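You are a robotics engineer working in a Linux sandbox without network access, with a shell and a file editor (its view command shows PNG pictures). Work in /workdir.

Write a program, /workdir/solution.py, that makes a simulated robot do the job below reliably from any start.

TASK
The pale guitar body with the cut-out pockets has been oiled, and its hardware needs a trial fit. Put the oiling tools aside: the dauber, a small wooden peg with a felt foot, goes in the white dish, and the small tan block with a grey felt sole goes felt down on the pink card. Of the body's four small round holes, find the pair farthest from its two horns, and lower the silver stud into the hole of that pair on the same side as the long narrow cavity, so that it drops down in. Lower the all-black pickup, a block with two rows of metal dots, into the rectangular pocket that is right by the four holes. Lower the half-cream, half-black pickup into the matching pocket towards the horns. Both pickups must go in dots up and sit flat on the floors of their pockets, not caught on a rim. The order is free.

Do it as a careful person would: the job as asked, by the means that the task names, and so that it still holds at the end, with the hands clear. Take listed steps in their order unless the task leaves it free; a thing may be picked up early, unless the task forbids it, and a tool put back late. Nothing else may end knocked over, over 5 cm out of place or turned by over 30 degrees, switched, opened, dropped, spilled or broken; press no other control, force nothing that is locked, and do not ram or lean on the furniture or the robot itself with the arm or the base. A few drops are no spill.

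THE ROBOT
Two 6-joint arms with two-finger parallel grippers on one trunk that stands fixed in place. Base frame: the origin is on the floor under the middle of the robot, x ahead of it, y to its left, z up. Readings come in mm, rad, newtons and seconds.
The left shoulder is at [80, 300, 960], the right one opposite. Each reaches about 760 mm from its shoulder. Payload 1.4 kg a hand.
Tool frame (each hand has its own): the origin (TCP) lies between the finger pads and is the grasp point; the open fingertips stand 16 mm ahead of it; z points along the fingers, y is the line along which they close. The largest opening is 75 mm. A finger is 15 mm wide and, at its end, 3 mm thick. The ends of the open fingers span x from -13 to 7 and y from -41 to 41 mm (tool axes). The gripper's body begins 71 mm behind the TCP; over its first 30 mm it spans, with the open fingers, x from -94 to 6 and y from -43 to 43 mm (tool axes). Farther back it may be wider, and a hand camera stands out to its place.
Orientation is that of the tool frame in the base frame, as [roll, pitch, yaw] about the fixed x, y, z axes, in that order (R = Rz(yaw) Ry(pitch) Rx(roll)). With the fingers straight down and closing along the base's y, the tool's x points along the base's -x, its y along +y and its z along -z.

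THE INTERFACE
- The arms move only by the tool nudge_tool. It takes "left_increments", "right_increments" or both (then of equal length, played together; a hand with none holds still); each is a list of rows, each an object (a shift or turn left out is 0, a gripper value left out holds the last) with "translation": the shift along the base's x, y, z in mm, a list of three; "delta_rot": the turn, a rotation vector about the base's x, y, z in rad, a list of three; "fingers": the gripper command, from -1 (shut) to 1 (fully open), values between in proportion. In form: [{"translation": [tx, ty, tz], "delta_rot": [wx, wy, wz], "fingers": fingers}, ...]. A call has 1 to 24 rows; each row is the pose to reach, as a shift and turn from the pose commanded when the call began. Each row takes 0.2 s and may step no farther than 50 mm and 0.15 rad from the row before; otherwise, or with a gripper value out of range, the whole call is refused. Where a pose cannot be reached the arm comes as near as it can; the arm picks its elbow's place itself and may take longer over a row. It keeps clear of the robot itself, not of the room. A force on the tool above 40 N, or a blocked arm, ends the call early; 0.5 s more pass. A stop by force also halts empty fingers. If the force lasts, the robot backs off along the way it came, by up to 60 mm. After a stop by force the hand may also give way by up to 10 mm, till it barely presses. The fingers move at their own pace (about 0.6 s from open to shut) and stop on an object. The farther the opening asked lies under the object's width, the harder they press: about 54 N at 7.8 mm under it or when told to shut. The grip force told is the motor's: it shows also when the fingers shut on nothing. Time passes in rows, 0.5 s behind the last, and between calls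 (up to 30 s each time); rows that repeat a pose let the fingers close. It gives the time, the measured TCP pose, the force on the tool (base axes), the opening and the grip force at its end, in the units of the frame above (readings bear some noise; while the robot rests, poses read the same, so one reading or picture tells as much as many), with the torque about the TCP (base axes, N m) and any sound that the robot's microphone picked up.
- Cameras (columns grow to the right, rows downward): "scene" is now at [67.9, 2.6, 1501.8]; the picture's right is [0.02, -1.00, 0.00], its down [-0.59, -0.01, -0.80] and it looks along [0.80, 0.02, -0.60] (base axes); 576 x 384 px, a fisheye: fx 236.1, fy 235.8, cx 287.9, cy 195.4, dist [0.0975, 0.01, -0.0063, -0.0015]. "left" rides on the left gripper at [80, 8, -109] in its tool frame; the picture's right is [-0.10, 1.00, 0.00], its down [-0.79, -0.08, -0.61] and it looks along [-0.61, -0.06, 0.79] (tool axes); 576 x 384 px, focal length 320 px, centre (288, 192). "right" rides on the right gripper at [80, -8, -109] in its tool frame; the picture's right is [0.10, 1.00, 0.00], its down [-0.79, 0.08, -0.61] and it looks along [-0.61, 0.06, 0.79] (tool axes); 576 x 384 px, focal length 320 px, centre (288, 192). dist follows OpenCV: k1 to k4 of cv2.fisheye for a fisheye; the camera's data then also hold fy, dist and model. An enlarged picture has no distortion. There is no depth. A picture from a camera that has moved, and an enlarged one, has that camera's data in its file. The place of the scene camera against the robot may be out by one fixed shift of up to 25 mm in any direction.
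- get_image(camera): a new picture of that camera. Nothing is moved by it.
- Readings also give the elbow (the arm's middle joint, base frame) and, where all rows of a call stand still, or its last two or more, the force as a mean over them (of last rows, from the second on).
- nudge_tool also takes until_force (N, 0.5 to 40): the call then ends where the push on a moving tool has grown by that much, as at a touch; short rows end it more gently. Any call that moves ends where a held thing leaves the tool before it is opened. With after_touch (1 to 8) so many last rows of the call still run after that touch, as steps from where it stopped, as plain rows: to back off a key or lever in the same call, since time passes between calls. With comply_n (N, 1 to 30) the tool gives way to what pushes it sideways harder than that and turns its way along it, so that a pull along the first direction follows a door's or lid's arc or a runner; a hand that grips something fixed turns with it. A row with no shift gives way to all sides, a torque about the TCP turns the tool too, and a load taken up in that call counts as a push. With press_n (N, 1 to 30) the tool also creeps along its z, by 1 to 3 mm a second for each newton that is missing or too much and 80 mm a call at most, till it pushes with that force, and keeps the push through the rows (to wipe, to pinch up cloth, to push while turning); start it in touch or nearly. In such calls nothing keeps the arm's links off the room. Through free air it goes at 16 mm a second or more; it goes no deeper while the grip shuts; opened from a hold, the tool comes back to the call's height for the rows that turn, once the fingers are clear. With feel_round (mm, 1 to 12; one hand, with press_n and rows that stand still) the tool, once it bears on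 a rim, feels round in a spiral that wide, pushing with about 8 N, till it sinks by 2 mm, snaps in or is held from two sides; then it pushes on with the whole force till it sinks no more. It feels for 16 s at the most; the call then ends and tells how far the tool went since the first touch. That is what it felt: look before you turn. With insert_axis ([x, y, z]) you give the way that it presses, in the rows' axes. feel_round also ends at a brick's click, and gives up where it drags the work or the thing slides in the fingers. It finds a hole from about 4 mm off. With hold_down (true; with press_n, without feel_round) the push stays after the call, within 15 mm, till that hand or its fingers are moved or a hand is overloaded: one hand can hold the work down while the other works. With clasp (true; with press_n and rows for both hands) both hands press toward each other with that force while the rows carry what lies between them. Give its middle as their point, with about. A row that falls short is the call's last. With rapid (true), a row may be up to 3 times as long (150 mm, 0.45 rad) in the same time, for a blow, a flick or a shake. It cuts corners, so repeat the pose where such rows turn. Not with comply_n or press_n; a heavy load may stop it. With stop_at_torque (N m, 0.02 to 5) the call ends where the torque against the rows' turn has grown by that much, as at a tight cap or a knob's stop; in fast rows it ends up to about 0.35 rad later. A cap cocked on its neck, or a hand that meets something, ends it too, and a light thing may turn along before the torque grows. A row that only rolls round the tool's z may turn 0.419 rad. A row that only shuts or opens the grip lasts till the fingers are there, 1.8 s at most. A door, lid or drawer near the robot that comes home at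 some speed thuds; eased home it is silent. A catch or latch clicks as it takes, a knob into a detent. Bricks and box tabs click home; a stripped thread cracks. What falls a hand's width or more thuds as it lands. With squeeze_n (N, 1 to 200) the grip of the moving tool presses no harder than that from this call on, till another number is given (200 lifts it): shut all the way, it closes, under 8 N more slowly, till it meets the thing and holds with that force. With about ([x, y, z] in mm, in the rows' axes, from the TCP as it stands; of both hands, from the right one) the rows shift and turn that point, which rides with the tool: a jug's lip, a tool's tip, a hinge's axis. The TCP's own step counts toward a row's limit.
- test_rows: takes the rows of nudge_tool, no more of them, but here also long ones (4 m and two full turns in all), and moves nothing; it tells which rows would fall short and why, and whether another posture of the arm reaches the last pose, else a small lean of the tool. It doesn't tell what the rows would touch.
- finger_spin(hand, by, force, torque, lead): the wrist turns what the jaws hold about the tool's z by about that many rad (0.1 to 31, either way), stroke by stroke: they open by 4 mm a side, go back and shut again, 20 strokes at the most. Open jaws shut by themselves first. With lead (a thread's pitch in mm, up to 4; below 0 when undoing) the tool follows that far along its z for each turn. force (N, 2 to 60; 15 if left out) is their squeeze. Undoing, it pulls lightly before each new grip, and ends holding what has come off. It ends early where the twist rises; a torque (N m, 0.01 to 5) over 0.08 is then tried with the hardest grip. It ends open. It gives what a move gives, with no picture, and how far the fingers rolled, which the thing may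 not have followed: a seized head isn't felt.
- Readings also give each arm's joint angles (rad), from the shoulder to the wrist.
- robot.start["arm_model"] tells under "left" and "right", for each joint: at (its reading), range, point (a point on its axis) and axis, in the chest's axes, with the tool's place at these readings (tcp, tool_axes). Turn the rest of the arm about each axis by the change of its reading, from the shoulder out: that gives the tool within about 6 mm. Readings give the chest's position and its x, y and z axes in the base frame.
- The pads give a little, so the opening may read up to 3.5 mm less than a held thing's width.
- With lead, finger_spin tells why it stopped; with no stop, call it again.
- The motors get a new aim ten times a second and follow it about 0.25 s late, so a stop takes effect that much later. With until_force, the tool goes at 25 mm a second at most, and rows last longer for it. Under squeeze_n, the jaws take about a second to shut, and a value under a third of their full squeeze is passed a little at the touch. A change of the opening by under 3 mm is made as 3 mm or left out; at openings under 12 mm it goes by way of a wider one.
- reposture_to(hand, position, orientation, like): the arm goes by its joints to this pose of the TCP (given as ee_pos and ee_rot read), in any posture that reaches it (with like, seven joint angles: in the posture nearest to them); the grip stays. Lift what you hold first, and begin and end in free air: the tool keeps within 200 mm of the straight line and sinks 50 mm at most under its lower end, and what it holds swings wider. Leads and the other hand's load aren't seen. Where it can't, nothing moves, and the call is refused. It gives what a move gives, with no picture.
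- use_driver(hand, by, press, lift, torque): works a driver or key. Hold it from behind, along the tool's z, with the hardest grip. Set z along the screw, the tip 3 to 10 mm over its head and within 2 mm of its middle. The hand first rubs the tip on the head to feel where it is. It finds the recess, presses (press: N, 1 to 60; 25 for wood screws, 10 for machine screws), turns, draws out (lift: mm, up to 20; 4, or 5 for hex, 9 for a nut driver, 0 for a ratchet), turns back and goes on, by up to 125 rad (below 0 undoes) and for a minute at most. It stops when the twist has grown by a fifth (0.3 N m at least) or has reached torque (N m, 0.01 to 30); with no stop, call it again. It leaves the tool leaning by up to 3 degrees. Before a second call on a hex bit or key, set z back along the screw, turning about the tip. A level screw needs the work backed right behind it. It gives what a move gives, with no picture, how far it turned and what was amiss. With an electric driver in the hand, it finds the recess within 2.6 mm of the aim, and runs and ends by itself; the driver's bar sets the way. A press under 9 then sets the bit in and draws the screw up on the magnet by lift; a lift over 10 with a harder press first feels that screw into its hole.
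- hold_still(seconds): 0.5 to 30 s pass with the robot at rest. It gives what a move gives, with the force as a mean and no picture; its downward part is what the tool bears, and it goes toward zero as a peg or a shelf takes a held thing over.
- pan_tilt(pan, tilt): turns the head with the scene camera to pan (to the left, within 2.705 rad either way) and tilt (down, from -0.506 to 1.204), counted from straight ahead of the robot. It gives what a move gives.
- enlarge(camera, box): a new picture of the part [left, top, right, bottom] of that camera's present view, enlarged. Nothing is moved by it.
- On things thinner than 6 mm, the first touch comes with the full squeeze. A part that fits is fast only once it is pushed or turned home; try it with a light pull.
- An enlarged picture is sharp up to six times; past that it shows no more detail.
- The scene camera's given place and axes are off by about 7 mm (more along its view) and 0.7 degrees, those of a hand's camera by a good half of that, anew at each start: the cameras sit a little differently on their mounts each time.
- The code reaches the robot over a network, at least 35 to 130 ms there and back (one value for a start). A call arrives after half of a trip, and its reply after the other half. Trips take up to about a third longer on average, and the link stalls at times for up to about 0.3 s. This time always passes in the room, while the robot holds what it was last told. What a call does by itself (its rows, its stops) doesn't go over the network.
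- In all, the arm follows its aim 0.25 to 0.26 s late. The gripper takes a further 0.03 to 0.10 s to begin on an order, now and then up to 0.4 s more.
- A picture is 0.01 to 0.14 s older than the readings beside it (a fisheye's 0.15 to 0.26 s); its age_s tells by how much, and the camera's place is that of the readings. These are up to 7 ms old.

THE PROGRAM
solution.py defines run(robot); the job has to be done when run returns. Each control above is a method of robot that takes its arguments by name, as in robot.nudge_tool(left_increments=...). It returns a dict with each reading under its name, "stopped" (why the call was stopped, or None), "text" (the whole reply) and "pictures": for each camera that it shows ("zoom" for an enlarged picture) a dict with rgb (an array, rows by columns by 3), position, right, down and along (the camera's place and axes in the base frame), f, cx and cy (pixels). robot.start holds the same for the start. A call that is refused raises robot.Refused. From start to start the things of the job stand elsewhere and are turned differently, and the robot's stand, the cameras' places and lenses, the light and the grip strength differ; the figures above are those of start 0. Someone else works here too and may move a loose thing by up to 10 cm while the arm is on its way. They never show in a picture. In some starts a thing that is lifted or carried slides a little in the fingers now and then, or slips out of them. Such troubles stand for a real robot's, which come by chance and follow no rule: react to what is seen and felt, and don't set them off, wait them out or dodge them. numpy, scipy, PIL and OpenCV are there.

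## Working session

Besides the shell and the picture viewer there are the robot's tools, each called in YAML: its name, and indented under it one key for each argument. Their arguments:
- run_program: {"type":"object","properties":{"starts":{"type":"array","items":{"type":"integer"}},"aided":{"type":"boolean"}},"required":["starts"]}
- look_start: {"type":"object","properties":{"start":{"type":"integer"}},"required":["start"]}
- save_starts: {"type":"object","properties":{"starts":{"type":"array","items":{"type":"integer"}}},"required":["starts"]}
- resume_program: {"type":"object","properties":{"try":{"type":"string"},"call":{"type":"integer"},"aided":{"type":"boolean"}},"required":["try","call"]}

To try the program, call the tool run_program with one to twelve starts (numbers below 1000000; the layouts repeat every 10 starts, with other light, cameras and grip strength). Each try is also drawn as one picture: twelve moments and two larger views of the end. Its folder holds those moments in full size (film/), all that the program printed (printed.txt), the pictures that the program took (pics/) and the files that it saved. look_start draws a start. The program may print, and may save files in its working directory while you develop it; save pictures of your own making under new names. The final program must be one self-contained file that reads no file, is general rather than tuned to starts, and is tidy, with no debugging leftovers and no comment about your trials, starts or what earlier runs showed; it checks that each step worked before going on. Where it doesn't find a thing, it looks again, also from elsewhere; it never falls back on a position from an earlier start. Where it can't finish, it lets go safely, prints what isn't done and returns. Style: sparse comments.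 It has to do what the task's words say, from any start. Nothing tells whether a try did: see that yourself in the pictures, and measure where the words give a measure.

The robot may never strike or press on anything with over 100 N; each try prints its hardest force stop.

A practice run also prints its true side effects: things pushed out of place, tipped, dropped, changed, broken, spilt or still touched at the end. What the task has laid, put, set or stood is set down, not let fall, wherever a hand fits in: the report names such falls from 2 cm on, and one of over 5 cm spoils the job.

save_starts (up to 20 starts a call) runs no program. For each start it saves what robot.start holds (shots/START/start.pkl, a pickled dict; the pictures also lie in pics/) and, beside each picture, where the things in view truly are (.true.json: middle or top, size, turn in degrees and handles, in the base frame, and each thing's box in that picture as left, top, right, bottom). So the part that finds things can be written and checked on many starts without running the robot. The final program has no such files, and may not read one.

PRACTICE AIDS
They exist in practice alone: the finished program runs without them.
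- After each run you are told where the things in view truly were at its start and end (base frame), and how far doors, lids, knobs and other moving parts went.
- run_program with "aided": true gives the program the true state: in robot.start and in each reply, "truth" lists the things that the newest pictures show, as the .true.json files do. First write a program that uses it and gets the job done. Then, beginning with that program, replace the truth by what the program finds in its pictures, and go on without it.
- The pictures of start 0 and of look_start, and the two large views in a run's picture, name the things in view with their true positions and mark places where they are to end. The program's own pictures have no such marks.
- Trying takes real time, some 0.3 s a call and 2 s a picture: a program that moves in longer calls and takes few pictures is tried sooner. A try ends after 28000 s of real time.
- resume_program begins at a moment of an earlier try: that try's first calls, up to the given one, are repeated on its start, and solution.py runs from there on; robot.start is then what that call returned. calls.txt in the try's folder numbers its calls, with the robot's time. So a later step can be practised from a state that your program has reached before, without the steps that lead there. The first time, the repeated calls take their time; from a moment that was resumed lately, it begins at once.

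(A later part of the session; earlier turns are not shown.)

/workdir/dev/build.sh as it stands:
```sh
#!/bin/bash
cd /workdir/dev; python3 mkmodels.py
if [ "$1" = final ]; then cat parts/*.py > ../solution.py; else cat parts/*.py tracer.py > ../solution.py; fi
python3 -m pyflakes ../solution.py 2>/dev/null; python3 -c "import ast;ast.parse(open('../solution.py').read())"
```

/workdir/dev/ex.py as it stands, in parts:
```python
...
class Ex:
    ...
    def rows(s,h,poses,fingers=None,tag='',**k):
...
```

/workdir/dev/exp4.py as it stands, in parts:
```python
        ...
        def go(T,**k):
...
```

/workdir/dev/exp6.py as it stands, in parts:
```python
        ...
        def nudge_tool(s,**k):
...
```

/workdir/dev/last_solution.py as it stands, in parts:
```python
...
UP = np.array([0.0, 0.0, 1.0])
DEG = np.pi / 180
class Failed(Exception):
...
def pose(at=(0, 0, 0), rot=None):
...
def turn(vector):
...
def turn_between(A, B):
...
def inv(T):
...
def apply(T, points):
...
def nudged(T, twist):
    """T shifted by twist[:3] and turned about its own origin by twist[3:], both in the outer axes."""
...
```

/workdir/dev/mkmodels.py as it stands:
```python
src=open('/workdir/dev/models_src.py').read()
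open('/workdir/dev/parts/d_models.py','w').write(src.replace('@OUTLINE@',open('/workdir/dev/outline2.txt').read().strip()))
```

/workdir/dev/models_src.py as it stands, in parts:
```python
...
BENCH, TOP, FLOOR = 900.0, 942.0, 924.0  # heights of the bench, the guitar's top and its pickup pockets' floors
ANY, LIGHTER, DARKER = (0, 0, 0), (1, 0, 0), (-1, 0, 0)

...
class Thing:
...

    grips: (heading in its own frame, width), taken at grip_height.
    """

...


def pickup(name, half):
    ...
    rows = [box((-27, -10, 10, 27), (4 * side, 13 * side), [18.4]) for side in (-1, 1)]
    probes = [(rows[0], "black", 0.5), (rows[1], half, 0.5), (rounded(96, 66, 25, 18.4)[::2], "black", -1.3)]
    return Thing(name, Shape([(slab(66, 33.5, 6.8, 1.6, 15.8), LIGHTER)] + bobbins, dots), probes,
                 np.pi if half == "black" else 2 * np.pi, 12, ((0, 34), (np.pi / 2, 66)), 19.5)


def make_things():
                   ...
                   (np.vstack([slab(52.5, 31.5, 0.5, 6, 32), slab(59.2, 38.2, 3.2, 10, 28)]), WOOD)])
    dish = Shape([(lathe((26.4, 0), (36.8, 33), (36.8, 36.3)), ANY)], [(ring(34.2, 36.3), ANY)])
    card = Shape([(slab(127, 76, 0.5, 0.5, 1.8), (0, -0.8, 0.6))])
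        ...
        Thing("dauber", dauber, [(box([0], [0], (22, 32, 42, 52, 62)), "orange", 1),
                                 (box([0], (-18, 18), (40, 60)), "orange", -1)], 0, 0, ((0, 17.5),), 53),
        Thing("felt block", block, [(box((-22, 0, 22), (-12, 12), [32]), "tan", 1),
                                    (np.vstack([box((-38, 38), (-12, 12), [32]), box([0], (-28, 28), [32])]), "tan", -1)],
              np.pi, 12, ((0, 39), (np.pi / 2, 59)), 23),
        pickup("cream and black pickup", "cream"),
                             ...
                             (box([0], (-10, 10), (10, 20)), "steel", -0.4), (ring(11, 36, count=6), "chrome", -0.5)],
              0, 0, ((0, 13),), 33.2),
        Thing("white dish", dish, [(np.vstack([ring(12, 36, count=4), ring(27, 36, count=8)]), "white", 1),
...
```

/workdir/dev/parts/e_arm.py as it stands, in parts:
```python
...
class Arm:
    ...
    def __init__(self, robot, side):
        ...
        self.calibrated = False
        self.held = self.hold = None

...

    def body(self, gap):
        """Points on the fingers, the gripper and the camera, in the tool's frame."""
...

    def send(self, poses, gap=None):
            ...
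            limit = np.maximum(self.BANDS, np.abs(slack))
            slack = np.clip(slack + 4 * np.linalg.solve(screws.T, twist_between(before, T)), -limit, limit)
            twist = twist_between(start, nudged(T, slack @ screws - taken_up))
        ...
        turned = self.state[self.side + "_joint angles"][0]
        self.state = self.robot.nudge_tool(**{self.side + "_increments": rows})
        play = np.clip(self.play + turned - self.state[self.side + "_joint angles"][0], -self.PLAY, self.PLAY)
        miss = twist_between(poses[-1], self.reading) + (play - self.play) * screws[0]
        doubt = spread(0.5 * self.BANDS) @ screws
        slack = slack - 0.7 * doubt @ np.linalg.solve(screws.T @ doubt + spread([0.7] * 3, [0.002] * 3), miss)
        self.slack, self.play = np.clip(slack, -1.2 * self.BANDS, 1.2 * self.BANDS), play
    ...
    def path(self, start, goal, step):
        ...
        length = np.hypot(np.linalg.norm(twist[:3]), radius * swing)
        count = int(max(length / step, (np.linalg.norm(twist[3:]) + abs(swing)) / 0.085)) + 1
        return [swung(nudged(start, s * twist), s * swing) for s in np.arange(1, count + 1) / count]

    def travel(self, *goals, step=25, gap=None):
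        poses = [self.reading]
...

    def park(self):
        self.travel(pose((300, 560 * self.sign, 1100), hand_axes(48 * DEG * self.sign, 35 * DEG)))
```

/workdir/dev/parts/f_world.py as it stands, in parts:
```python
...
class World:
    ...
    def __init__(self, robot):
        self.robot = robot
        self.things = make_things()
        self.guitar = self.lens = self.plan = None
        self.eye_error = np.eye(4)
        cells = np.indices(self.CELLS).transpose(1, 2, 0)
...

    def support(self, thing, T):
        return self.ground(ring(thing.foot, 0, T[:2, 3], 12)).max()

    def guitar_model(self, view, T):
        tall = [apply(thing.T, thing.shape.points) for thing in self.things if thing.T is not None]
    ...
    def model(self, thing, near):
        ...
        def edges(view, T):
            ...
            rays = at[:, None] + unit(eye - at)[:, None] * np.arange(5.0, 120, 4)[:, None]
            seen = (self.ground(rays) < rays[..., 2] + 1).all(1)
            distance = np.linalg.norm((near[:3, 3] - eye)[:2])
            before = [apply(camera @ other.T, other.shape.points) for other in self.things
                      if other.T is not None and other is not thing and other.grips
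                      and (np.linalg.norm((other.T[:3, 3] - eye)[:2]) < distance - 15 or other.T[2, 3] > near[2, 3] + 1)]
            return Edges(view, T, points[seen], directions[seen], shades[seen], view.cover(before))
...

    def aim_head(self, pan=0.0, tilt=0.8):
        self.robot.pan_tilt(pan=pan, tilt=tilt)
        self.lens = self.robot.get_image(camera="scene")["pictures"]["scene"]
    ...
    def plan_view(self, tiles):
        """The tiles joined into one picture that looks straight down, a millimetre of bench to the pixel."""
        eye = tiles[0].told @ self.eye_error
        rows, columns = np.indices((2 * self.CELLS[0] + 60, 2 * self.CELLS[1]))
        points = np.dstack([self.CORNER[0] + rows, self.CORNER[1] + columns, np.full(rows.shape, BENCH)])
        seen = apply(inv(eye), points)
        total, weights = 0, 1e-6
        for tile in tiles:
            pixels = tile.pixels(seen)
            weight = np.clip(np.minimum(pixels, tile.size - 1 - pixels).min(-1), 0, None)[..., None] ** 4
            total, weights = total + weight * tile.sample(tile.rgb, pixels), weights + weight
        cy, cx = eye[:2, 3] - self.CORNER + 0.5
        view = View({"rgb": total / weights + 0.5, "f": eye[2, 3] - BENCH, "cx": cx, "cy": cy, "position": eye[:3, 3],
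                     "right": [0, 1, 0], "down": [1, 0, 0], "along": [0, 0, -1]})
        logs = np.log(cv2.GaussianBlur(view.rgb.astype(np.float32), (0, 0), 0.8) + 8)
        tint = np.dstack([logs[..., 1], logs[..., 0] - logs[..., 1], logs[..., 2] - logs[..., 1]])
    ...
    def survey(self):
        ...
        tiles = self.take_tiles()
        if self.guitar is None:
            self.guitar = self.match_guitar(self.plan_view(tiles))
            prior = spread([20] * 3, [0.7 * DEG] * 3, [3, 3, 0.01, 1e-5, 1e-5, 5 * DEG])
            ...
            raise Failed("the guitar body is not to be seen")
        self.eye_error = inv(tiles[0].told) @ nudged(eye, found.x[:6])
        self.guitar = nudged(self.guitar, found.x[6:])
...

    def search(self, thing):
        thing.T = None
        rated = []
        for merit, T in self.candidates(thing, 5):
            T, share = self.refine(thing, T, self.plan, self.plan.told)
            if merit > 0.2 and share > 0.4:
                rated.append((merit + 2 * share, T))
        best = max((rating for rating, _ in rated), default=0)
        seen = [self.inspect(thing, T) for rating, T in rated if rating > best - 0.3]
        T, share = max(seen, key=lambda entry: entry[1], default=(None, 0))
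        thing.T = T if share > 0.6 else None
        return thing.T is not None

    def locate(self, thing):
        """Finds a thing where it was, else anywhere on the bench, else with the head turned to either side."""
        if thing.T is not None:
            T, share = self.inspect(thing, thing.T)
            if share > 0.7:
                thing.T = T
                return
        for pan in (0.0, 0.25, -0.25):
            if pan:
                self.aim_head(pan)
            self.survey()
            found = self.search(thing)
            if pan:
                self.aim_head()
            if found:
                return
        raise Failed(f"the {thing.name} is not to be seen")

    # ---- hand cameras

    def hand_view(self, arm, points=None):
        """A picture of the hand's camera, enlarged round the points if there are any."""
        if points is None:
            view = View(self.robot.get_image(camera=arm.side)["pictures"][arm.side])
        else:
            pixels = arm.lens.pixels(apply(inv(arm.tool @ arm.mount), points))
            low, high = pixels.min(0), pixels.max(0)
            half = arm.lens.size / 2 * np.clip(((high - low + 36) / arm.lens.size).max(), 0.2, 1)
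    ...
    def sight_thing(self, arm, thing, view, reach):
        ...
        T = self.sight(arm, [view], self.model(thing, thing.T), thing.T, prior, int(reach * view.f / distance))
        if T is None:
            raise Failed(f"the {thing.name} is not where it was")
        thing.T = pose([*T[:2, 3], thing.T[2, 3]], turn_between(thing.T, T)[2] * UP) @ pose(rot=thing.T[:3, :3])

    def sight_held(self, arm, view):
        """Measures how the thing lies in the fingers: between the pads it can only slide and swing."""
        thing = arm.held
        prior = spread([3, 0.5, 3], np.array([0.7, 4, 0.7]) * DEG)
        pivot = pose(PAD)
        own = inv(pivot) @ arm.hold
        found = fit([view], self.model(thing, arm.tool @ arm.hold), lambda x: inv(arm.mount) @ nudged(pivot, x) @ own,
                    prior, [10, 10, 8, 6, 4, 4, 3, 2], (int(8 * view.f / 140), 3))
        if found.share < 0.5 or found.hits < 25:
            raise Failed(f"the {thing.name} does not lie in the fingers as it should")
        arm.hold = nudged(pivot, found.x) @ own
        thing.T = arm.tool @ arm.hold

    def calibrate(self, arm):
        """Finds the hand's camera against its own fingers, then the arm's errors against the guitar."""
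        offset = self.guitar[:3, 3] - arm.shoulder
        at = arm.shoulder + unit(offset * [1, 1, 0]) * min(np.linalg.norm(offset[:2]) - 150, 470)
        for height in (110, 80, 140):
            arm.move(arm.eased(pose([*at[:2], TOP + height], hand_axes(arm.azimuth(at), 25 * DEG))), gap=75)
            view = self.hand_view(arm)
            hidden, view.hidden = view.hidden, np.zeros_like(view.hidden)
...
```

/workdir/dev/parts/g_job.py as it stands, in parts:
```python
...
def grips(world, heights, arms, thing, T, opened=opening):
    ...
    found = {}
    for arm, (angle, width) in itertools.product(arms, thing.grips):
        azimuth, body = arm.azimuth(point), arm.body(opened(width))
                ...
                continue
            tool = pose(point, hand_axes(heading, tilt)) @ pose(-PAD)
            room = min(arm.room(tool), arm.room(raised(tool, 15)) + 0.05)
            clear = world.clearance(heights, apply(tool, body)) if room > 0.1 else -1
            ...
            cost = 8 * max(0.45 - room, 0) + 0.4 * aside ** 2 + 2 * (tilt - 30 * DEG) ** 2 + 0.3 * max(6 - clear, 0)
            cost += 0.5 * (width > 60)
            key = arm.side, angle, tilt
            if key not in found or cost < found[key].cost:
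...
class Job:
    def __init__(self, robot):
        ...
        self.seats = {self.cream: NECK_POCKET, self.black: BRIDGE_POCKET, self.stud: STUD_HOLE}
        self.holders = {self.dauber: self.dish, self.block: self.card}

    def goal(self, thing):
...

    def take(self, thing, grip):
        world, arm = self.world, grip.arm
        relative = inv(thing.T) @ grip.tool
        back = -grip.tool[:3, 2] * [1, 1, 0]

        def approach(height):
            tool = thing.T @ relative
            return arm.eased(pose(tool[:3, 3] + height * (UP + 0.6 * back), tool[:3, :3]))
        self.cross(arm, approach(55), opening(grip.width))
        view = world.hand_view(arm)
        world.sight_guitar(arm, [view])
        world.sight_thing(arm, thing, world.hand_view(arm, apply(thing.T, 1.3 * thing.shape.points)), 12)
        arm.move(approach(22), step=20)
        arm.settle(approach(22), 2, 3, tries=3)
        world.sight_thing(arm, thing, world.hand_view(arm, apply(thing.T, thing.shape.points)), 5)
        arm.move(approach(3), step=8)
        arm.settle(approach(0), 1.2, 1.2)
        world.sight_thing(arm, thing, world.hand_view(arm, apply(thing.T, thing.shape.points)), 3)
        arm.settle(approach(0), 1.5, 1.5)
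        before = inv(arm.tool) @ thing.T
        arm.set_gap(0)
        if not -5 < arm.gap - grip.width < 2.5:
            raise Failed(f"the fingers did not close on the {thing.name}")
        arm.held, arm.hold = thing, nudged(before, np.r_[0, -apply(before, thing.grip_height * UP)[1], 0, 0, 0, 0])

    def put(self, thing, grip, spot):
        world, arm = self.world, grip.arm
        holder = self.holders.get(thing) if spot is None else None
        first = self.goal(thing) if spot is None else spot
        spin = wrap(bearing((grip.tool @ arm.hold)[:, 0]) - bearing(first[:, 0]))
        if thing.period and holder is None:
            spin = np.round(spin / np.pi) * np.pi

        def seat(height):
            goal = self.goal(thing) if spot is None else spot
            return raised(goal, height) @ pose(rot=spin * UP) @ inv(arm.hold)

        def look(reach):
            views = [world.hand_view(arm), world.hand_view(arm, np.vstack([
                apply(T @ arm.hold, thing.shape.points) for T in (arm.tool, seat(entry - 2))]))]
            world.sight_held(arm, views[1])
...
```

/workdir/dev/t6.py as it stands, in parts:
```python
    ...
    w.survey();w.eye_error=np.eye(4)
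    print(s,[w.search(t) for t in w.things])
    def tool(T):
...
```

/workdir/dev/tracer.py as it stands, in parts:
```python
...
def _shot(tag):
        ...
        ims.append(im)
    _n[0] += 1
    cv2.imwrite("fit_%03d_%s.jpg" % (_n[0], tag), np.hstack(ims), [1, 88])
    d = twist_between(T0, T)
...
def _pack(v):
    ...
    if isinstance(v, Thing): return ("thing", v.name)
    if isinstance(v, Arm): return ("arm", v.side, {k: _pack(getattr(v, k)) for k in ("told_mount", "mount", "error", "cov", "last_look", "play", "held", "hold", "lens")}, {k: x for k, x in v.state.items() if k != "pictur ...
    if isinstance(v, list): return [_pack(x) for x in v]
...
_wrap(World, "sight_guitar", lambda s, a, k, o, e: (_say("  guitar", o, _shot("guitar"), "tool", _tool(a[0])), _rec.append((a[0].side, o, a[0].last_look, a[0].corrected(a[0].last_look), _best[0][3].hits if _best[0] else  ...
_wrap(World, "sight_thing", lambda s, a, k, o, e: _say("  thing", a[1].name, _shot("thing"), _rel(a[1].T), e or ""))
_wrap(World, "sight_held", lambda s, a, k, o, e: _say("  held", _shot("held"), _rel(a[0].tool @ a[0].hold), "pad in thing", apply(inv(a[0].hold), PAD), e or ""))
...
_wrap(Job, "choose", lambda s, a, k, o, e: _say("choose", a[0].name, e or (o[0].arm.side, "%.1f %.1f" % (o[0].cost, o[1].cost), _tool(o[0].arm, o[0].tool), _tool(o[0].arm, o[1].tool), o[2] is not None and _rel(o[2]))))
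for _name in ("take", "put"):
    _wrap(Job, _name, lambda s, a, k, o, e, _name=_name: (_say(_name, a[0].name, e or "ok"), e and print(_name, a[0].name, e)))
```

```bash
cd /workdir/dev; cp -r parts parts_old_1; python3 - <<'E'
def sub(path, a, b, n=1):
    s=open(path).read()
    assert s.count(a)>=1, (path,a)
    open(path,'w').write(s.replace(a,b) if n==0 else s.replace(a,b,n))
m='models_src.py'
sub(m,'''Shape([(lathe((26.4, 0), (36.8, 33), (36.8, 36.3)), ANY)], [(ring(34.2, 36.3), ANY)])''',
 '''Shape([(lathe((26.4, 0), (36, 31)), ANY), (lathe((37.9, 31), (37.9, DISH_HEIGHT)), None)],
                 [(ring(37.4, DISH_HEIGHT, count=48), (-0.8, 0.3, 0.5))])''')
sub(m,'ANY, LIGHTER, DARKER =','DISH_HEIGHT = 36.3\nANY, LIGHTER, DARKER =')
sub(m,'''    probes = [(rows[0], "black", 0.5), (rows[1], half, 0.5), (rounded(96, 66, 25, 18.4)[::2], "black", -1.3)]''',
'''    probes = [(rows[0], "black", 0.5), (rows[1], half, 0.5), (rows[1], "cream" if half == "black" else "black", -0.7),
              (rounded(96, 66, 25, 18.4)[::2], "black", -1.3)]''')
sub(m,'((0, 34), (np.pi / 2, 66)), 19.5)','((0, 34, 0), (0, 34, 14), (np.pi / 2, 66, 0)), 19.5)')
sub(m,'((0, 17.5),), 53)','((0, 17.5, 0),), 53)')
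sub(m,'((0, 39), (np.pi / 2, 59)), 23)','((0, 39, 0), (np.pi / 2, 59, 0)), 23)')
sub(m,'((0, 13),), 33.2)','((0, 13, 0),), 33.2)')
sub(m,'grips: (heading in its own frame, width), taken at grip_height.','grips: (heading in its own frame, width, distance short of its middle), taken at grip_height.')
e='parts/e_arm.py'
sub(e,'self.held = self.hold = None','self.held = self.hold = self.first_hold = None')
sub(e,'4 * np.linalg.solve(screws.T, twist_between(before, T))','4 * np.linalg.lstsq(screws.T, twist_between(before, T), rcond=1e-6)[0]')
sub(e,'''        self.state = self.robot.nudge_tool(**{self.side + "_increments": rows})
''','''        try:
            self.state = self.robot.nudge_tool(**{self.side + "_increments": rows})
        except self.robot.Refused as why:
            raise Failed(f"a move of the {self.side} arm was refused: {why}")
''')
sub(e,'count = int(max(length / step, (np.linalg.norm(twist[3:]) + abs(swing)) / 0.085)) + 1','count = int(max(length / step, (np.linalg.norm(twist[3:]) + abs(swing)) / 0.085, 3)) + 1')
sub(e,'def travel(self, *goals, step=25, gap=None):','def travel(self, *goals, step=22, gap=None):')
sub(e,'''    def body(self, gap):''','''    def above(self, T, height):
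        """T raised and drawn back along the fingers' heading, which keeps it in reach."""
        return self.eased(pose(T[:3, 3] + height * (UP - 0.6 * T[:3, 2] * [1, 1, 0]), T[:3, :3]))

    def body(self, gap):''')
sub(e,'''    def park(self):''','''    def check_grip(self):
        self.state = self.robot.hold_still(seconds=1.0)
        if self.held and self.gap < 2.5:
            print(f"the {self.held.name} slipped out of the fingers")
            self.held.T = self.held = None

    def park(self):''')
w='parts/f_world.py'
sub(w,'''        self.things = make_things()
''','''        self.things = make_things()
        self.dish = self.things[5]
''')
sub(w,'''    def support(self, thing, T):
        return self.ground(ring(thing.foot, 0, T[:2, 3], 12)).max()

''','')
sub(w,'''            seen = (self.ground(rays) < rays[..., 2] + 1).all(1)
''','''            seen = (self.ground(rays) < rays[..., 2] + 1).all(1)
            if self.dish.T is not None and thing is not self.dish:
                wall = np.abs(np.linalg.norm(rays[..., :2] - self.dish.T[:2, 3], axis=2) - 35) < 3
                seen &= ~(wall & (rays[..., 2] < BENCH + DISH_HEIGHT)).any(1)
''')
s=open(w).read()
a=s.index('        if self.guitar is None:\n            self.guitar = self.match'); b=s.index('        self.eye_error = inv(tiles[0].told)')
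s=s[:a]+'''        eye = tiles[0].told @ self.eye_error
        camera, shift = (1, 3) if self.plan is None else (0.02, 10)
        prior = spread([20 * camera] * 3, [0.7 * DEG * camera] * 3, [shift, shift, 0.01, 1e-5, 1e-5, 4 * DEG])
        for anew in (self.plan is None, True):
            if anew:
                self.guitar = self.match_guitar(self.plan_view(tiles))
            found = fit(tiles[:2], self.guitar_model, lambda x: inv(nudged(eye, x[:6])) @ nudged(self.guitar, x[6:]),
                        prior, [14, 14, 10, 10, 8, 6, 4, 3, 2])
            if found.share > 0.7:
                break
        else:
            raise Failed("the guitar body is not to be seen")
'''+s[b:]
a=s.index('    def search(self, thing):'); b=s.index('    # ---- hand cameras')
s=s[:a]+'''    def search(self, thing):
        rated = []
        for merit, T in self.candidates(thing, 5):
            T, share = self.refine(thing, T, self.plan, self.plan.told)
            if merit > 0.2 and share > 0.4:
                rated.append((merit + 2 * share, T))
        rated.sort(key=lambda entry: -entry[0])
        return self.confirm(thing, [T for _, T in rated], 0.6)

    def confirm(self, thing, guesses, least=0.7):
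        """Sets the thing's pose by the first guess that a close look bears out."""
        thing.T = None
        for guess in guesses:
            T, share = self.inspect(thing, guess)
            if share > least:
                thing.T = T
                return True
        return False

    def review(self, seats):
        """Finds each thing where it was or belongs, else anywhere on the bench, also with the head turned aside."""
        missing = list(self.things)
        for pan in (0.0, 0.3, -0.3):
            self.aim_head(pan)
            try:
                self.survey()
            except Failed as why:
                print(why)
                continue
            for thing in list(missing):
                guesses = [thing.T] if thing.T is not None else []
                seat = [self.guitar @ seats[thing]] if thing in seats else []
                if self.confirm(thing, guesses) or self.search(thing) or self.confirm(thing, seat):
                    missing.remove(thing)
            if not missing:
                break
        for thing in missing:
            print(f"the {thing.name} is not to be seen")
            thing.T = None

'''+s[b:]
s=s.replace('def aim_head(self, pan=0.0, tilt=0.8):\n        self.robot.pan_tilt(pan=pan, tilt=tilt)','def aim_head(self, pan):\n        self.robot.pan_tilt(pan=pan, tilt=0.8)')
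a=s.index('    def sight_held'); b=s.index('    def calibrate')
s=s[:a]+'''    def sight_held(self, arm, view):
        """Measures how the thing lies in the fingers: between the pads it can only slide and swing."""
        thing, pivot = arm.held, pose(PAD)
        own = inv(pivot) @ arm.first_hold
        prior = spread([2, 0.5, 2], np.array([1.2, 2, 1.2]) * DEG)
        found = fit([view], self.model(thing, arm.tool @ arm.hold), lambda x: inv(arm.mount) @ nudged(pivot, x) @ own,
                    prior, [10, 10, 8, 6, 4, 4, 3, 2], (int(8 * view.f / 140), 3), twist_between(pivot, arm.hold @ inv(own)))
        if found.share < 0.5 or found.hits < 25:
            raise Failed(f"the {thing.name} does not lie in the fingers as it should")
        arm.hold = nudged(pivot, found.x) @ own
        thing.T = arm.tool @ arm.hold

    def sight_seated(self, arm, thing, play):
        """Measures how high and how level a thing lies in an opening that leaves it so much play."""
        view = self.hand_view(arm, apply(thing.T, 1.3 * thing.shape.points))
        self.sight_guitar(arm, [self.hand_view(arm), view])
        prior = spread([play, play, 3], [play * DEG] * 3)
        thing.T = self.sight(arm, [view], self.model(thing, thing.T), thing.T, prior, int(view.f / 30))

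'''+s[b:]
open(w,'w').write(s)

g='parts/g_job.py'
s=open(g).read()
s=s.replace('for arm, (angle, width) in itertools.product(arms, thing.grips):','for arm, (angle, width, short) in itertools.product(arms, thing.grips):')
s=s.replace('''            tool = pose(point, hand_axes(heading, tilt)) @ pose(-PAD)
''','''            tool = pose(point - short * turn(heading * UP)[:, 0], hand_axes(heading, tilt)) @ pose(-PAD)
''')
s=s.replace('''            cost += 0.5 * (width > 60)
            key = arm.side, angle, tilt''','''            cost += 0.5 * (width > 60) + 0.02 * short
            key = arm.side, angle, short, tilt''')
a=s.index('    def take(self, thing, grip):')
s=s[:a]+'''    def take(self, thing, grip):
        world, arm = self.world, grip.arm
        relative = inv(thing.T) @ grip.tool

        def approach(height):
            return arm.above(thing.T @ relative, height)

        def sight(reach):
            return world.sight_thing(arm, thing, world.hand_view(arm, apply(thing.T, 1.2 * thing.shape.points)), reach)
        self.cross(arm, approach(55), opening(grip.width))
        world.sight_guitar(arm, [world.hand_view(arm)])
        if not sight(12):
            raise Failed(f"the {thing.name} is not where it was")
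        arm.settle(approach(22), 2, 3, tries=3)
        if not sight(5):
            raise Failed(f"the {thing.name} is not where it was")
        arm.move(approach(4), step=8)
        sight(3)
        if not arm.settle(approach(0), 1.0, 1.2) and not arm.settle(approach(0), 2.5, 3, 2 * DEG, 1):
            raise Failed(f"the fingers do not get round the {thing.name}")
        hold = inv(arm.tool) @ thing.T
        arm.set_gap(0)
        if not -5 < arm.gap - grip.width < 2.5:
            arm.set_gap(opening(grip.width))
            raise Failed(f"the fingers did not close on the {thing.name}")
        arm.held = thing
        arm.hold = arm.first_hold = pose((0, -apply(hold, thing.grip_height * UP)[1], 0)) @ hold

    def look(self, arm, goal):
        """Measures the held thing against the fingers, and the hand against the guitar if that is in view."""
        world, thing = self.world, arm.held
        points = np.vstack([apply(T, thing.shape.points) for T in (arm.tool @ arm.hold, goal)])
        views = [world.hand_view(arm), world.hand_view(arm, points)]
        world.sight_held(arm, views[1])
        seen = world.sight_guitar(arm, views)
        thing.T = arm.tool @ arm.hold
        return seen

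    def insert(self, arm, goal, width):
        """Steers the held thing over its opening by sight, and lowers it in as far as the fingers allow."""
        thing = arm.held
        mouth = raised(goal, TOP - goal[2, 3])
        depth = min(apply(mouth @ inv(arm.hold), arm.body(width + 10))[:, 2].min() - TOP - 2.5, 15)
        tolerance = 0.2 * self.play[thing] + 0.55
        sightline = unit((arm.tool @ arm.mount)[:3, 2] * [1, 1, 0])
        offsets = iter((-1.3, 1.3, 0, -2.6, 2.6))  # sight is least sure along its own line
        aim, pushes = mouth, 0
        for _ in range(45):
            if not self.look(arm, mouth):
                raise Failed("the guitar body is not where it was")
            miss, over = twist_between(thing.T, aim), thing.T[2, 3] - TOP
            inside = over < -2.5 and lean_of(thing.T) < 4 * DEG
            if inside and (over < 2 - depth or pushes > 2 and over < -4):
                return
            skew = np.linalg.norm(miss[3:]) > 1.2 * DEG
            if pushes > (3 if inside else 1) or (over < -2.5 and not inside):
                offset = next(offsets, None)
                if offset is None:
                    break
                arm.settle(raised(arm.tool, 8 - over), 6, 3, 5 * DEG)
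                aim, pushes = pose(offset * sightline) @ mouth, 0
            elif pushes or inside or (over < 5 and np.linalg.norm(miss[:2]) < tolerance and not skew):
                arm.move(raised(arm.tool, -min(over + (depth if inside else 4.5), 9)))
                pushes += 1
            else:
                step = 0.8 * np.r_[miss[:2], max(over - 8, 3) - over, miss[3:] * skew]
                arm.move(nudged(thing.T, step) @ inv(arm.hold))
        raise Failed(f"the {thing.name} does not go into its place")

    def set_down(self, arm, goal):
        """Lowers the held thing till it stands."""
        def height():
            return (arm.tool @ arm.hold)[2, 3] - goal[2, 3]
        arm.settle(raised(goal, max(height() - 12, 6)) @ inv(arm.hold), 2, 4, tries=3)
        for _ in range(8):
            before = height()
            if before < 0:
                return
            arm.move(raised(goal, max(before - 25, -1.5) if before < 9 else 5) @ inv(arm.hold), step=8)
            if height() < 3 and before - height() < 0.7:
                return
        raise Failed(f"the {arm.held.name} does not go down")

    def put(self, grip, spot=None):
        """Brings the held thing to its goal, or to the given spot, and lets it go."""
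        world, arm, thing = self.world, grip.arm, grip.arm.held
        holder = self.holders.get(thing) if spot is None else None
        seated = spot is None and holder is None
        goal = self.goal(thing) if spot is None else spot
        spin = wrap(bearing((grip.tool @ arm.hold)[:, 0]) - bearing(goal[:, 0]))
        goal = goal @ pose(rot=(np.round(spin / np.pi) * np.pi if thing.period and not holder else spin) * UP)
        rim = TOP if seated else BENCH + DISH_HEIGHT if holder is self.dish else goal[2, 3]
        mouth = raised(goal, rim - goal[2, 3])
        self.cross(arm, arm.above(mouth @ inv(arm.hold), 18))
        if seated:
            self.insert(arm, goal, grip.width)
        else:
            self.look(arm, mouth)
            if holder:
                if not world.sight_thing(arm, holder, world.hand_view(arm), 15):
                    raise Failed(f"the {holder.name} is not where it was")
                goal = pose(self.goal(thing)[:3, 3], goal[:3, :3])
            self.set_down(arm, goal)
        self.let_go(arm, goal)
        if seated:
            world.sight_seated(arm, thing, self.play[thing])

    def let_go(self, arm, T):
        arm.set_gap(min(arm.gap + 12, 75))
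        arm.held.T, arm.held = T, None
        arm.move(arm.above(arm.tool, 25), step=10)

    def put_back(self, grip, origin):
        arm = grip.arm
        try:
            self.cross(arm, raised(origin, 18) @ inv(arm.hold))
            self.set_down(arm, origin)
        except Failed as why:
            print(why)
            arm.check_grip()
        if arm.held:
            self.let_go(arm, origin)

    def attempt(self, thing):
        pick, place, spot = self.choose(thing)
        arm = pick.arm
        try:
            if not arm.calibrated:
                self.world.calibrate(arm)
            self.take(thing, pick)
            origin = thing.T
            self.put(place, spot)
        except Failed as why:
            print(why)
            arm.check_grip()
            if arm.held:
                self.put_back(pick, origin)
        arm.move(arm.above(arm.tool, 50), step=15)
        arm.park()

    def in_place(self, thing):
        if thing.T is None or self.holders.get(thing, thing).T is None:
            return False
        miss = inv(self.goal(thing)) @ thing.T
        across, height = (self.play[thing] + 3, 2.5) if thing in self.seats else (14, 5)
        return np.linalg.norm(miss[:2, 3]) < across and abs(miss[2, 3]) < height and lean_of(miss) < 4 * DEG

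    def work(self):
        for arm in self.arms:
            arm.travel(pose(arm.reading[:3, 3] + [-15, 0, 110], arm.reading[:3, :3]))
            arm.park()
        tries = dict.fromkeys(self.order, 6)
        while True:
            self.world.review(self.seats)
            thing = next((thing for thing in self.order if tries[thing] and not self.in_place(thing)), None)
            if thing is None:
                return
            if thing.T is None or self.holders.get(thing, thing).T is None:
                tries[thing] = max(tries[thing] - 3, 0)
                continue
            tries[thing] -= 1
            try:
                self.attempt(thing)
            except Failed as why:
                print(why)


def run(robot):
    job = Job(robot)
    try:
        job.work()
    except Failed as why:
        print(why)
    undone = [thing.name for thing in job.order if not job.in_place(thing)]
    print("Not in place: " + ", ".join(undone) if undone else "Everything is in place.")
'''
s=s.replace('''        self.holders = {self.dauber: self.dish, self.block: self.card}
''','''        self.play = {self.cream: 3.0, self.black: 3.0, self.stud: 0.35}
        self.holders = {self.dauber: self.dish, self.block: self.card}
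        self.order = [self.dauber, self.block, self.cream, self.black, self.stud]
''')
open(g,'w').write(s)
sub(w,'''        if T is None:
            raise Failed(f"the {thing.name} is not where it was")
        thing.T = pose([*T[:2, 3], thing.T[2, 3]], turn_between(thing.T, T)[2] * UP) @ pose(rot=thing.T[:3, :3])
''','''        if T is not None:
            thing.T = pose([*T[:2, 3], thing.T[2, 3]], turn_between(thing.T, T)[2] * UP) @ pose(rot=thing.T[:3, :3])
        return T is not None
''')
t='tracer.py'
sub(t,'"held", "hold", "lens"','"held", "hold", "first_hold", "lens"')
sub(t,'_rel(a[1].T), e or ""))','_rel(a[1].T), o, e or ""))')
sub(t,'''for _name in ("take", "put"):
    _wrap(Job, _name, lambda s, a, k, o, e, _name=_name: (_say(_name, a[0].name, e or "ok"), e and print(_name, a[0].name, e)))''',
'''for _name in ("take", "put", "put_back", "insert", "set_down"):
    _wrap(Job, _name, lambda s, a, k, o, e, _name=_name: _say(_name, e or "ok"))
_wrap(World, "sight_seated", lambda s, a, k, o, e: _say("seated", a[1].name, _shot("seated"), a[1].T is not None and _rel(a[1].T)))
def _look(s, a, k, o, e):
    arm, goal = a
    if arm.held is None or e: return
    T = arm.tool @ arm.hold; eye = (arm.tool @ arm.mount)[:3, 3]
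    r = unit((T[:3, 3] - eye) * [1, 1, 0]); m = twist_between(goal, T)
    _say("LOOK", arm.held.name[:6], "along %.2f across %.2f over %.2f" % (m[:3] @ r, m[:3] @ np.cross(UP, r), m[2]), "rot", m[3:] / DEG, "elev %.0f" % (np.arcsin(unit(eye - T[:3, 3])[2]) / DEG), "slide", twist_between(pose(PAD), arm.hold @ inv(arm.first_hold) @ pose(PAD)) / [1, 1, 1, DEG, DEG, DEG])
_wrap(Job, "look", _look)
_print = print
def print(*a, **k):
    _print(*a, **k)
    if "file" not in k: _print("PRINT", *a, file=_log)''')
sub(t,'''    _n[0] += 1
    cv2.imwrite(''','''    _n[0] += 1
    if tag != "inspect" or r.share < 0.8: cv2.imwrite(''')
E
./build.sh; sed -i 's/\[w.search(t) for t in w.things\]/[w.search(t) for t in w.things]/' t6.py; python3 t6.py 20 21 22 23 24 25 26 27 28 29 2>&1 | grep -E "^2|black|cream|Error|no arm" | cut -c1-170
```

```text
20 [True, True, True, True, True, True, True]
   cream  right 34 0.1 0.1 [-117. -212.  -18.] head -0 tilt 40.0 -> [ -9. -97.  18.] head 1 tilt 40.0  0.1
   black  left  66 0.7 0.7 [-59. 322. -19.] head 21 tilt 45.0 -> [-149.  -85.  -19.] head -31 tilt 45.0 relay 0.4
   black  right 34 0.5 0.3 [-147.  -94.  -19.] head 59 tilt 50.0 -> [-11.   1.  17.] head 1 tilt 50.0  0.1
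21 [True, True, True, True, True, True, True]
   cream  right 34 0.0 0.0 [-117. -212.  -17.] head -0 tilt 32.5 -> [ -8. -97.  19.] head 1 tilt 32.5  0.2
   black  left  34 1.1 0.8 [-15. 396. -20.] head -32 tilt 55.0 -> [-25.   1.  16.] head 1 tilt 55.0  0.1
22 [True, True, True, True, True, True, True]
   cream  right 34 0.0 0.0 [-117. -212.  -17.] head -0 tilt 32.5 -> [ -8. -97.  19.] head 1 tilt 32.5  0.1
   black  left  34 1.3 0.8 [-106.  356.  -20.] head 41 tilt 55.0 -> [-25.   1.  16.] head 1 tilt 55.0  0.2
23 [True, True, True, True, True, True, True]
   cream  right 34 0.2 0.2 [-118. -212.  -19.] head -1 tilt 45.0 -> [ -9. -97.  17.] head 1 tilt 45.0  0.1
   black  left  34 0.6 1.6 [-38. 409. -19.] head 5 tilt 52.5 -> [-25.   1.  17.] head 1 tilt 52.5  0.1
24 [True, True, True, True, True, True, True]
   cream  right 34 0.1 0.2 [-118. -212.  -19.] head -0 tilt 45.0 -> [ -9. -97.  17.] head 1 tilt 45.0  0.1
   black  left  34 1.2 0.8 [-43. 265. -20.] head 4 tilt 55.0 -> [-25.   1.  16.] head 1 tilt 55.0  0.1
25 [True, True, True, True, True, True, True]
   cream  right 34 0.0 0.0 [-117. -212.  -17.] head -0 tilt 32.5 -> [ -8. -97.  19.] head 1 tilt 32.5  0.1
   black  left  34 1.3 0.8 [-113.  361.  -20.] head 37 tilt 55.0 -> [-25.   1.  16.] head 1 tilt 55.0  0.1
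26 [True, True, True, True, True, True, True]
   cream  right 34 0.0 0.0 [-117. -212.  -18.] head -0 tilt 37.5 -> [ -9. -97.  18.] head 1 tilt 37.5  0.1
   black  left  66 0.8 0.8 [ 64. 338. -19.] head -20 tilt 50.0 -> [-152.  -56.  -19.] head -30 tilt 50.0 relay 0.8
   black  right 34 0.3 0.2 [-149.  -65.  -19.] head 60 tilt 45.0 -> [-11.   1.  17.] head 1 tilt 45.0  0.1
27 [True, True, True, True, True, True, True]
   cream  right 34 0.0 0.0 [-117. -212.  -17.] head -0 tilt 30.0 -> [ -8. -97.  19.] head 1 tilt 30.0  0.1
   black  left  34 0.6 1.2 [ 26. 295. -19.] head 12 tilt 52.5 -> [-25.   1.  17.] head 1 tilt 52.5  0.1
28 [True, True, True, True, True, True, True]
   cream  right 34 0.0 0.1 [-117. -212.  -18.] head -0 tilt 35.0 -> [ -9. -97.  18.] head 1 tilt 35.0  0.2
   black  left  34 0.7 0.4 [ -9. 363. -19.] head -60 tilt 50.0 -> [-11.   1.  17.] head 1 tilt 50.0  0.2
29 [True, True, True, True, True, True, True]
   cream  right 34 0.0 0.0 [-117. -212.  -17.] head -0 tilt 32.5 -> [ -8. -97.  19.] head 1 tilt 32.5  0.1
   black  left  34 0.9 2.2 [-98. 351. -19.] head -70 tilt 52.5 -> [-11.   1.  17.] head 1 tilt 52.5  0.1
```

run_program:
  starts: [21,23]

```text
start 21: the program ran to its end; ended at 985 s after 1219 calls; force stops 0; side effects: none; picture: runs/022_start21/film.png
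truly, at the start (base frame, mm): lower tailpiece hole top [522.0, 28.0, 916.0], turned -15.0 degrees; felt oil dauber middle [564.0, -163.0, 943.0], turned -90.0 degrees; felt waxing block middle [530.0, 140.0, 958.0], turned -90.0 degrees; build card middle [460.0, 447.0, 901.0], turned 138.0 degrees; black pickup middle [567.0, 328.0, 910.0], turned -121.0 degrees; bridge pickup pocket top [563.0, -55.0, 924.0], turned -90.0 degrees; cream striped pickup middle [460.0, -270.0, 910.0], turned -90.0 degrees; neck pickup pocket top [564.0, -153.0, 924.0], turned -90.0 degrees; tool drawer middle [600.0, 370.0, 740.0], slid to 0.0 (shut 0.0, open 360.0); hardware drawer middle [600.0, -410.0, 740.0], slid to 0.0 (shut 0.0, open 360.0); guitar body middle [569.0, -56.0, 921.0], turned -90.0 degrees; drilled stud holder middle [705.0, -400.0, 911.0], turned -108.0 degrees; clamp drawer middle [600.0, -20.0, 740.0], slid to 0.0 (shut 0.0, open 360.0)
truly, at the end (base frame, mm): lower tailpiece hole top [516.0, 31.0, 916.0], turned -16.0 degrees; felt oil dauber middle [504.0, -420.0, 936.0], turned -120.0 degrees; white oil dish middle [501.0, -419.0, 918.0], turned 48.0 degrees; felt waxing block middle [461.0, 447.0, 918.0], turned -42.0 degrees; build card middle [460.0, 447.0, 901.0], turned 138.0 degrees; black pickup middle [553.0, -51.0, 934.0], turned -89.0 degrees; bridge pickup pocket top [556.0, -53.0, 924.0], turned -91.0 degrees; cream striped pickup middle [561.0, -151.0, 934.0], turned -89.0 degrees; neck pickup pocket top [555.0, -151.0, 924.0], turned -91.0 degrees
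truly, parts that move: tool drawer slides from 0 (shut) to 360 (open) mm: 0 at the start, 0 to 0 on the way, 0 at the end; hardware drawer slides from 0 (shut) to 360 (open) mm: 0 at the start, 0 to 0 on the way, 0 at the end; clamp drawer slides from 0 (shut) to 360 (open) mm: 0 at the start, 0 to 0 on the way, 0 at the end; maple board middle fret slides from 0 (shut) to 2 (open) mm: 0 at the start, 0 to 0 on the way, 0 at the end; rosewood board middle fret slides from 0 (shut) to 2 (open) mm: 0 at the start, 0 to 0 on the way, 0 at the end; bench scale tare button slides from 0 (shut) to 2 (open) mm: -0 at the start, -0 to -0 on the way, -0 at the end
the fingers do not get round the felt block
the stud does not go into its place
the stud does not go into its place
the stud does not go into its place
the stud does not go into its place
the stud does not go into its place
the stud does not go into its place
Not in place: stud

start 23: the program ran to its end; ended at 1064 s after 1251 calls; force stops 0; side effects: none; picture: runs/022_start23/film.png
truly, at the start (base frame, mm): bridge stud middle [600.0, -200.0, 918.0], turned -90.0 degrees; lower tailpiece hole top [572.0, 78.0, 916.0], turned -15.0 degrees; felt oil dauber middle [614.0, -113.0, 943.0], turned -90.0 degrees; white oil dish middle [636.0, -332.0, 918.0], turned 49.0 degrees; felt waxing block middle [580.0, 190.0, 958.0], turned -90.0 degrees; build card middle [488.0, 367.0, 901.0], turned -72.0 degrees; bridge pickup pocket top [613.0, -5.0, 924.0], turned -90.0 degrees; cream striped pickup middle [510.0, -220.0, 910.0], turned -90.0 degrees; neck pickup pocket top [614.0, -103.0, 924.0], turned -90.0 degrees; hardware drawer middle [650.0, -360.0, 740.0], slid to 0.0 (shut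 0.0, open 360.0); tool drawer middle [650.0, 420.0, 740.0], slid to 0.0 (shut 0.0, open 360.0); guitar body middle [619.0, -6.0, 921.0], turned -90.0 degrees; drilled stud holder middle [755.0, -350.0, 911.0], turned -108.0 degrees; clamp drawer middle [650.0, 30.0, 740.0], slid to 0.0 (shut 0.0, open 360.0)
truly, at the end (base frame, mm): lower tailpiece hole top [572.0, 78.0, 916.0], turned -15.0 degrees; felt oil dauber middle [640.0, -332.0, 936.0], turned -111.0 degrees; white oil dish middle [636.0, -332.0, 918.0], turned 49.0 degrees; felt waxing block middle [492.0, 366.0, 918.0], turned -72.0 degrees; build card middle [490.0, 367.0, 901.0], turned -72.0 degrees; black pickup middle [614.0, -5.0, 934.0], turned 92.0 degrees; bridge pickup pocket top [613.0, -5.0, 924.0], turned -90.0 degrees; cream striped pickup middle [616.0, -103.0, 934.0], turned -89.0 degrees; neck pickup pocket top [614.0, -103.0, 924.0], turned -90.0 degrees
truly, parts that move: hardware drawer slides from 0 (shut) to 360 (open) mm: 0 at the start, 0 to 0 on the way, 0 at the end; tool drawer slides from 0 (shut) to 360 (open) mm: 0 at the start, 0 to 0 on the way, 0 at the end; clamp drawer slides from 0 (shut) to 360 (open) mm: 0 at the start, 0 to 0 on the way, 0 at the end; maple board middle fret slides from 0 (shut) to 2 (open) mm: 0 at the start, 0 to 0 on the way, 0 at the end; rosewood board middle fret slides from 0 (shut) to 2 (open) mm: 0 at the start, 0 to 0 on the way, 0 at the end; bench scale tare button slides from 0 (shut) to 2 (open) mm: -0 at the start, -0 to -0 on the way, -0 at the end
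the stud does not go into its place
the stud does not go into its place
the stud does not go into its place
the stud does not go into its place
the stud does not go into its place
the stud does not go into its place
Not in place: stud
```

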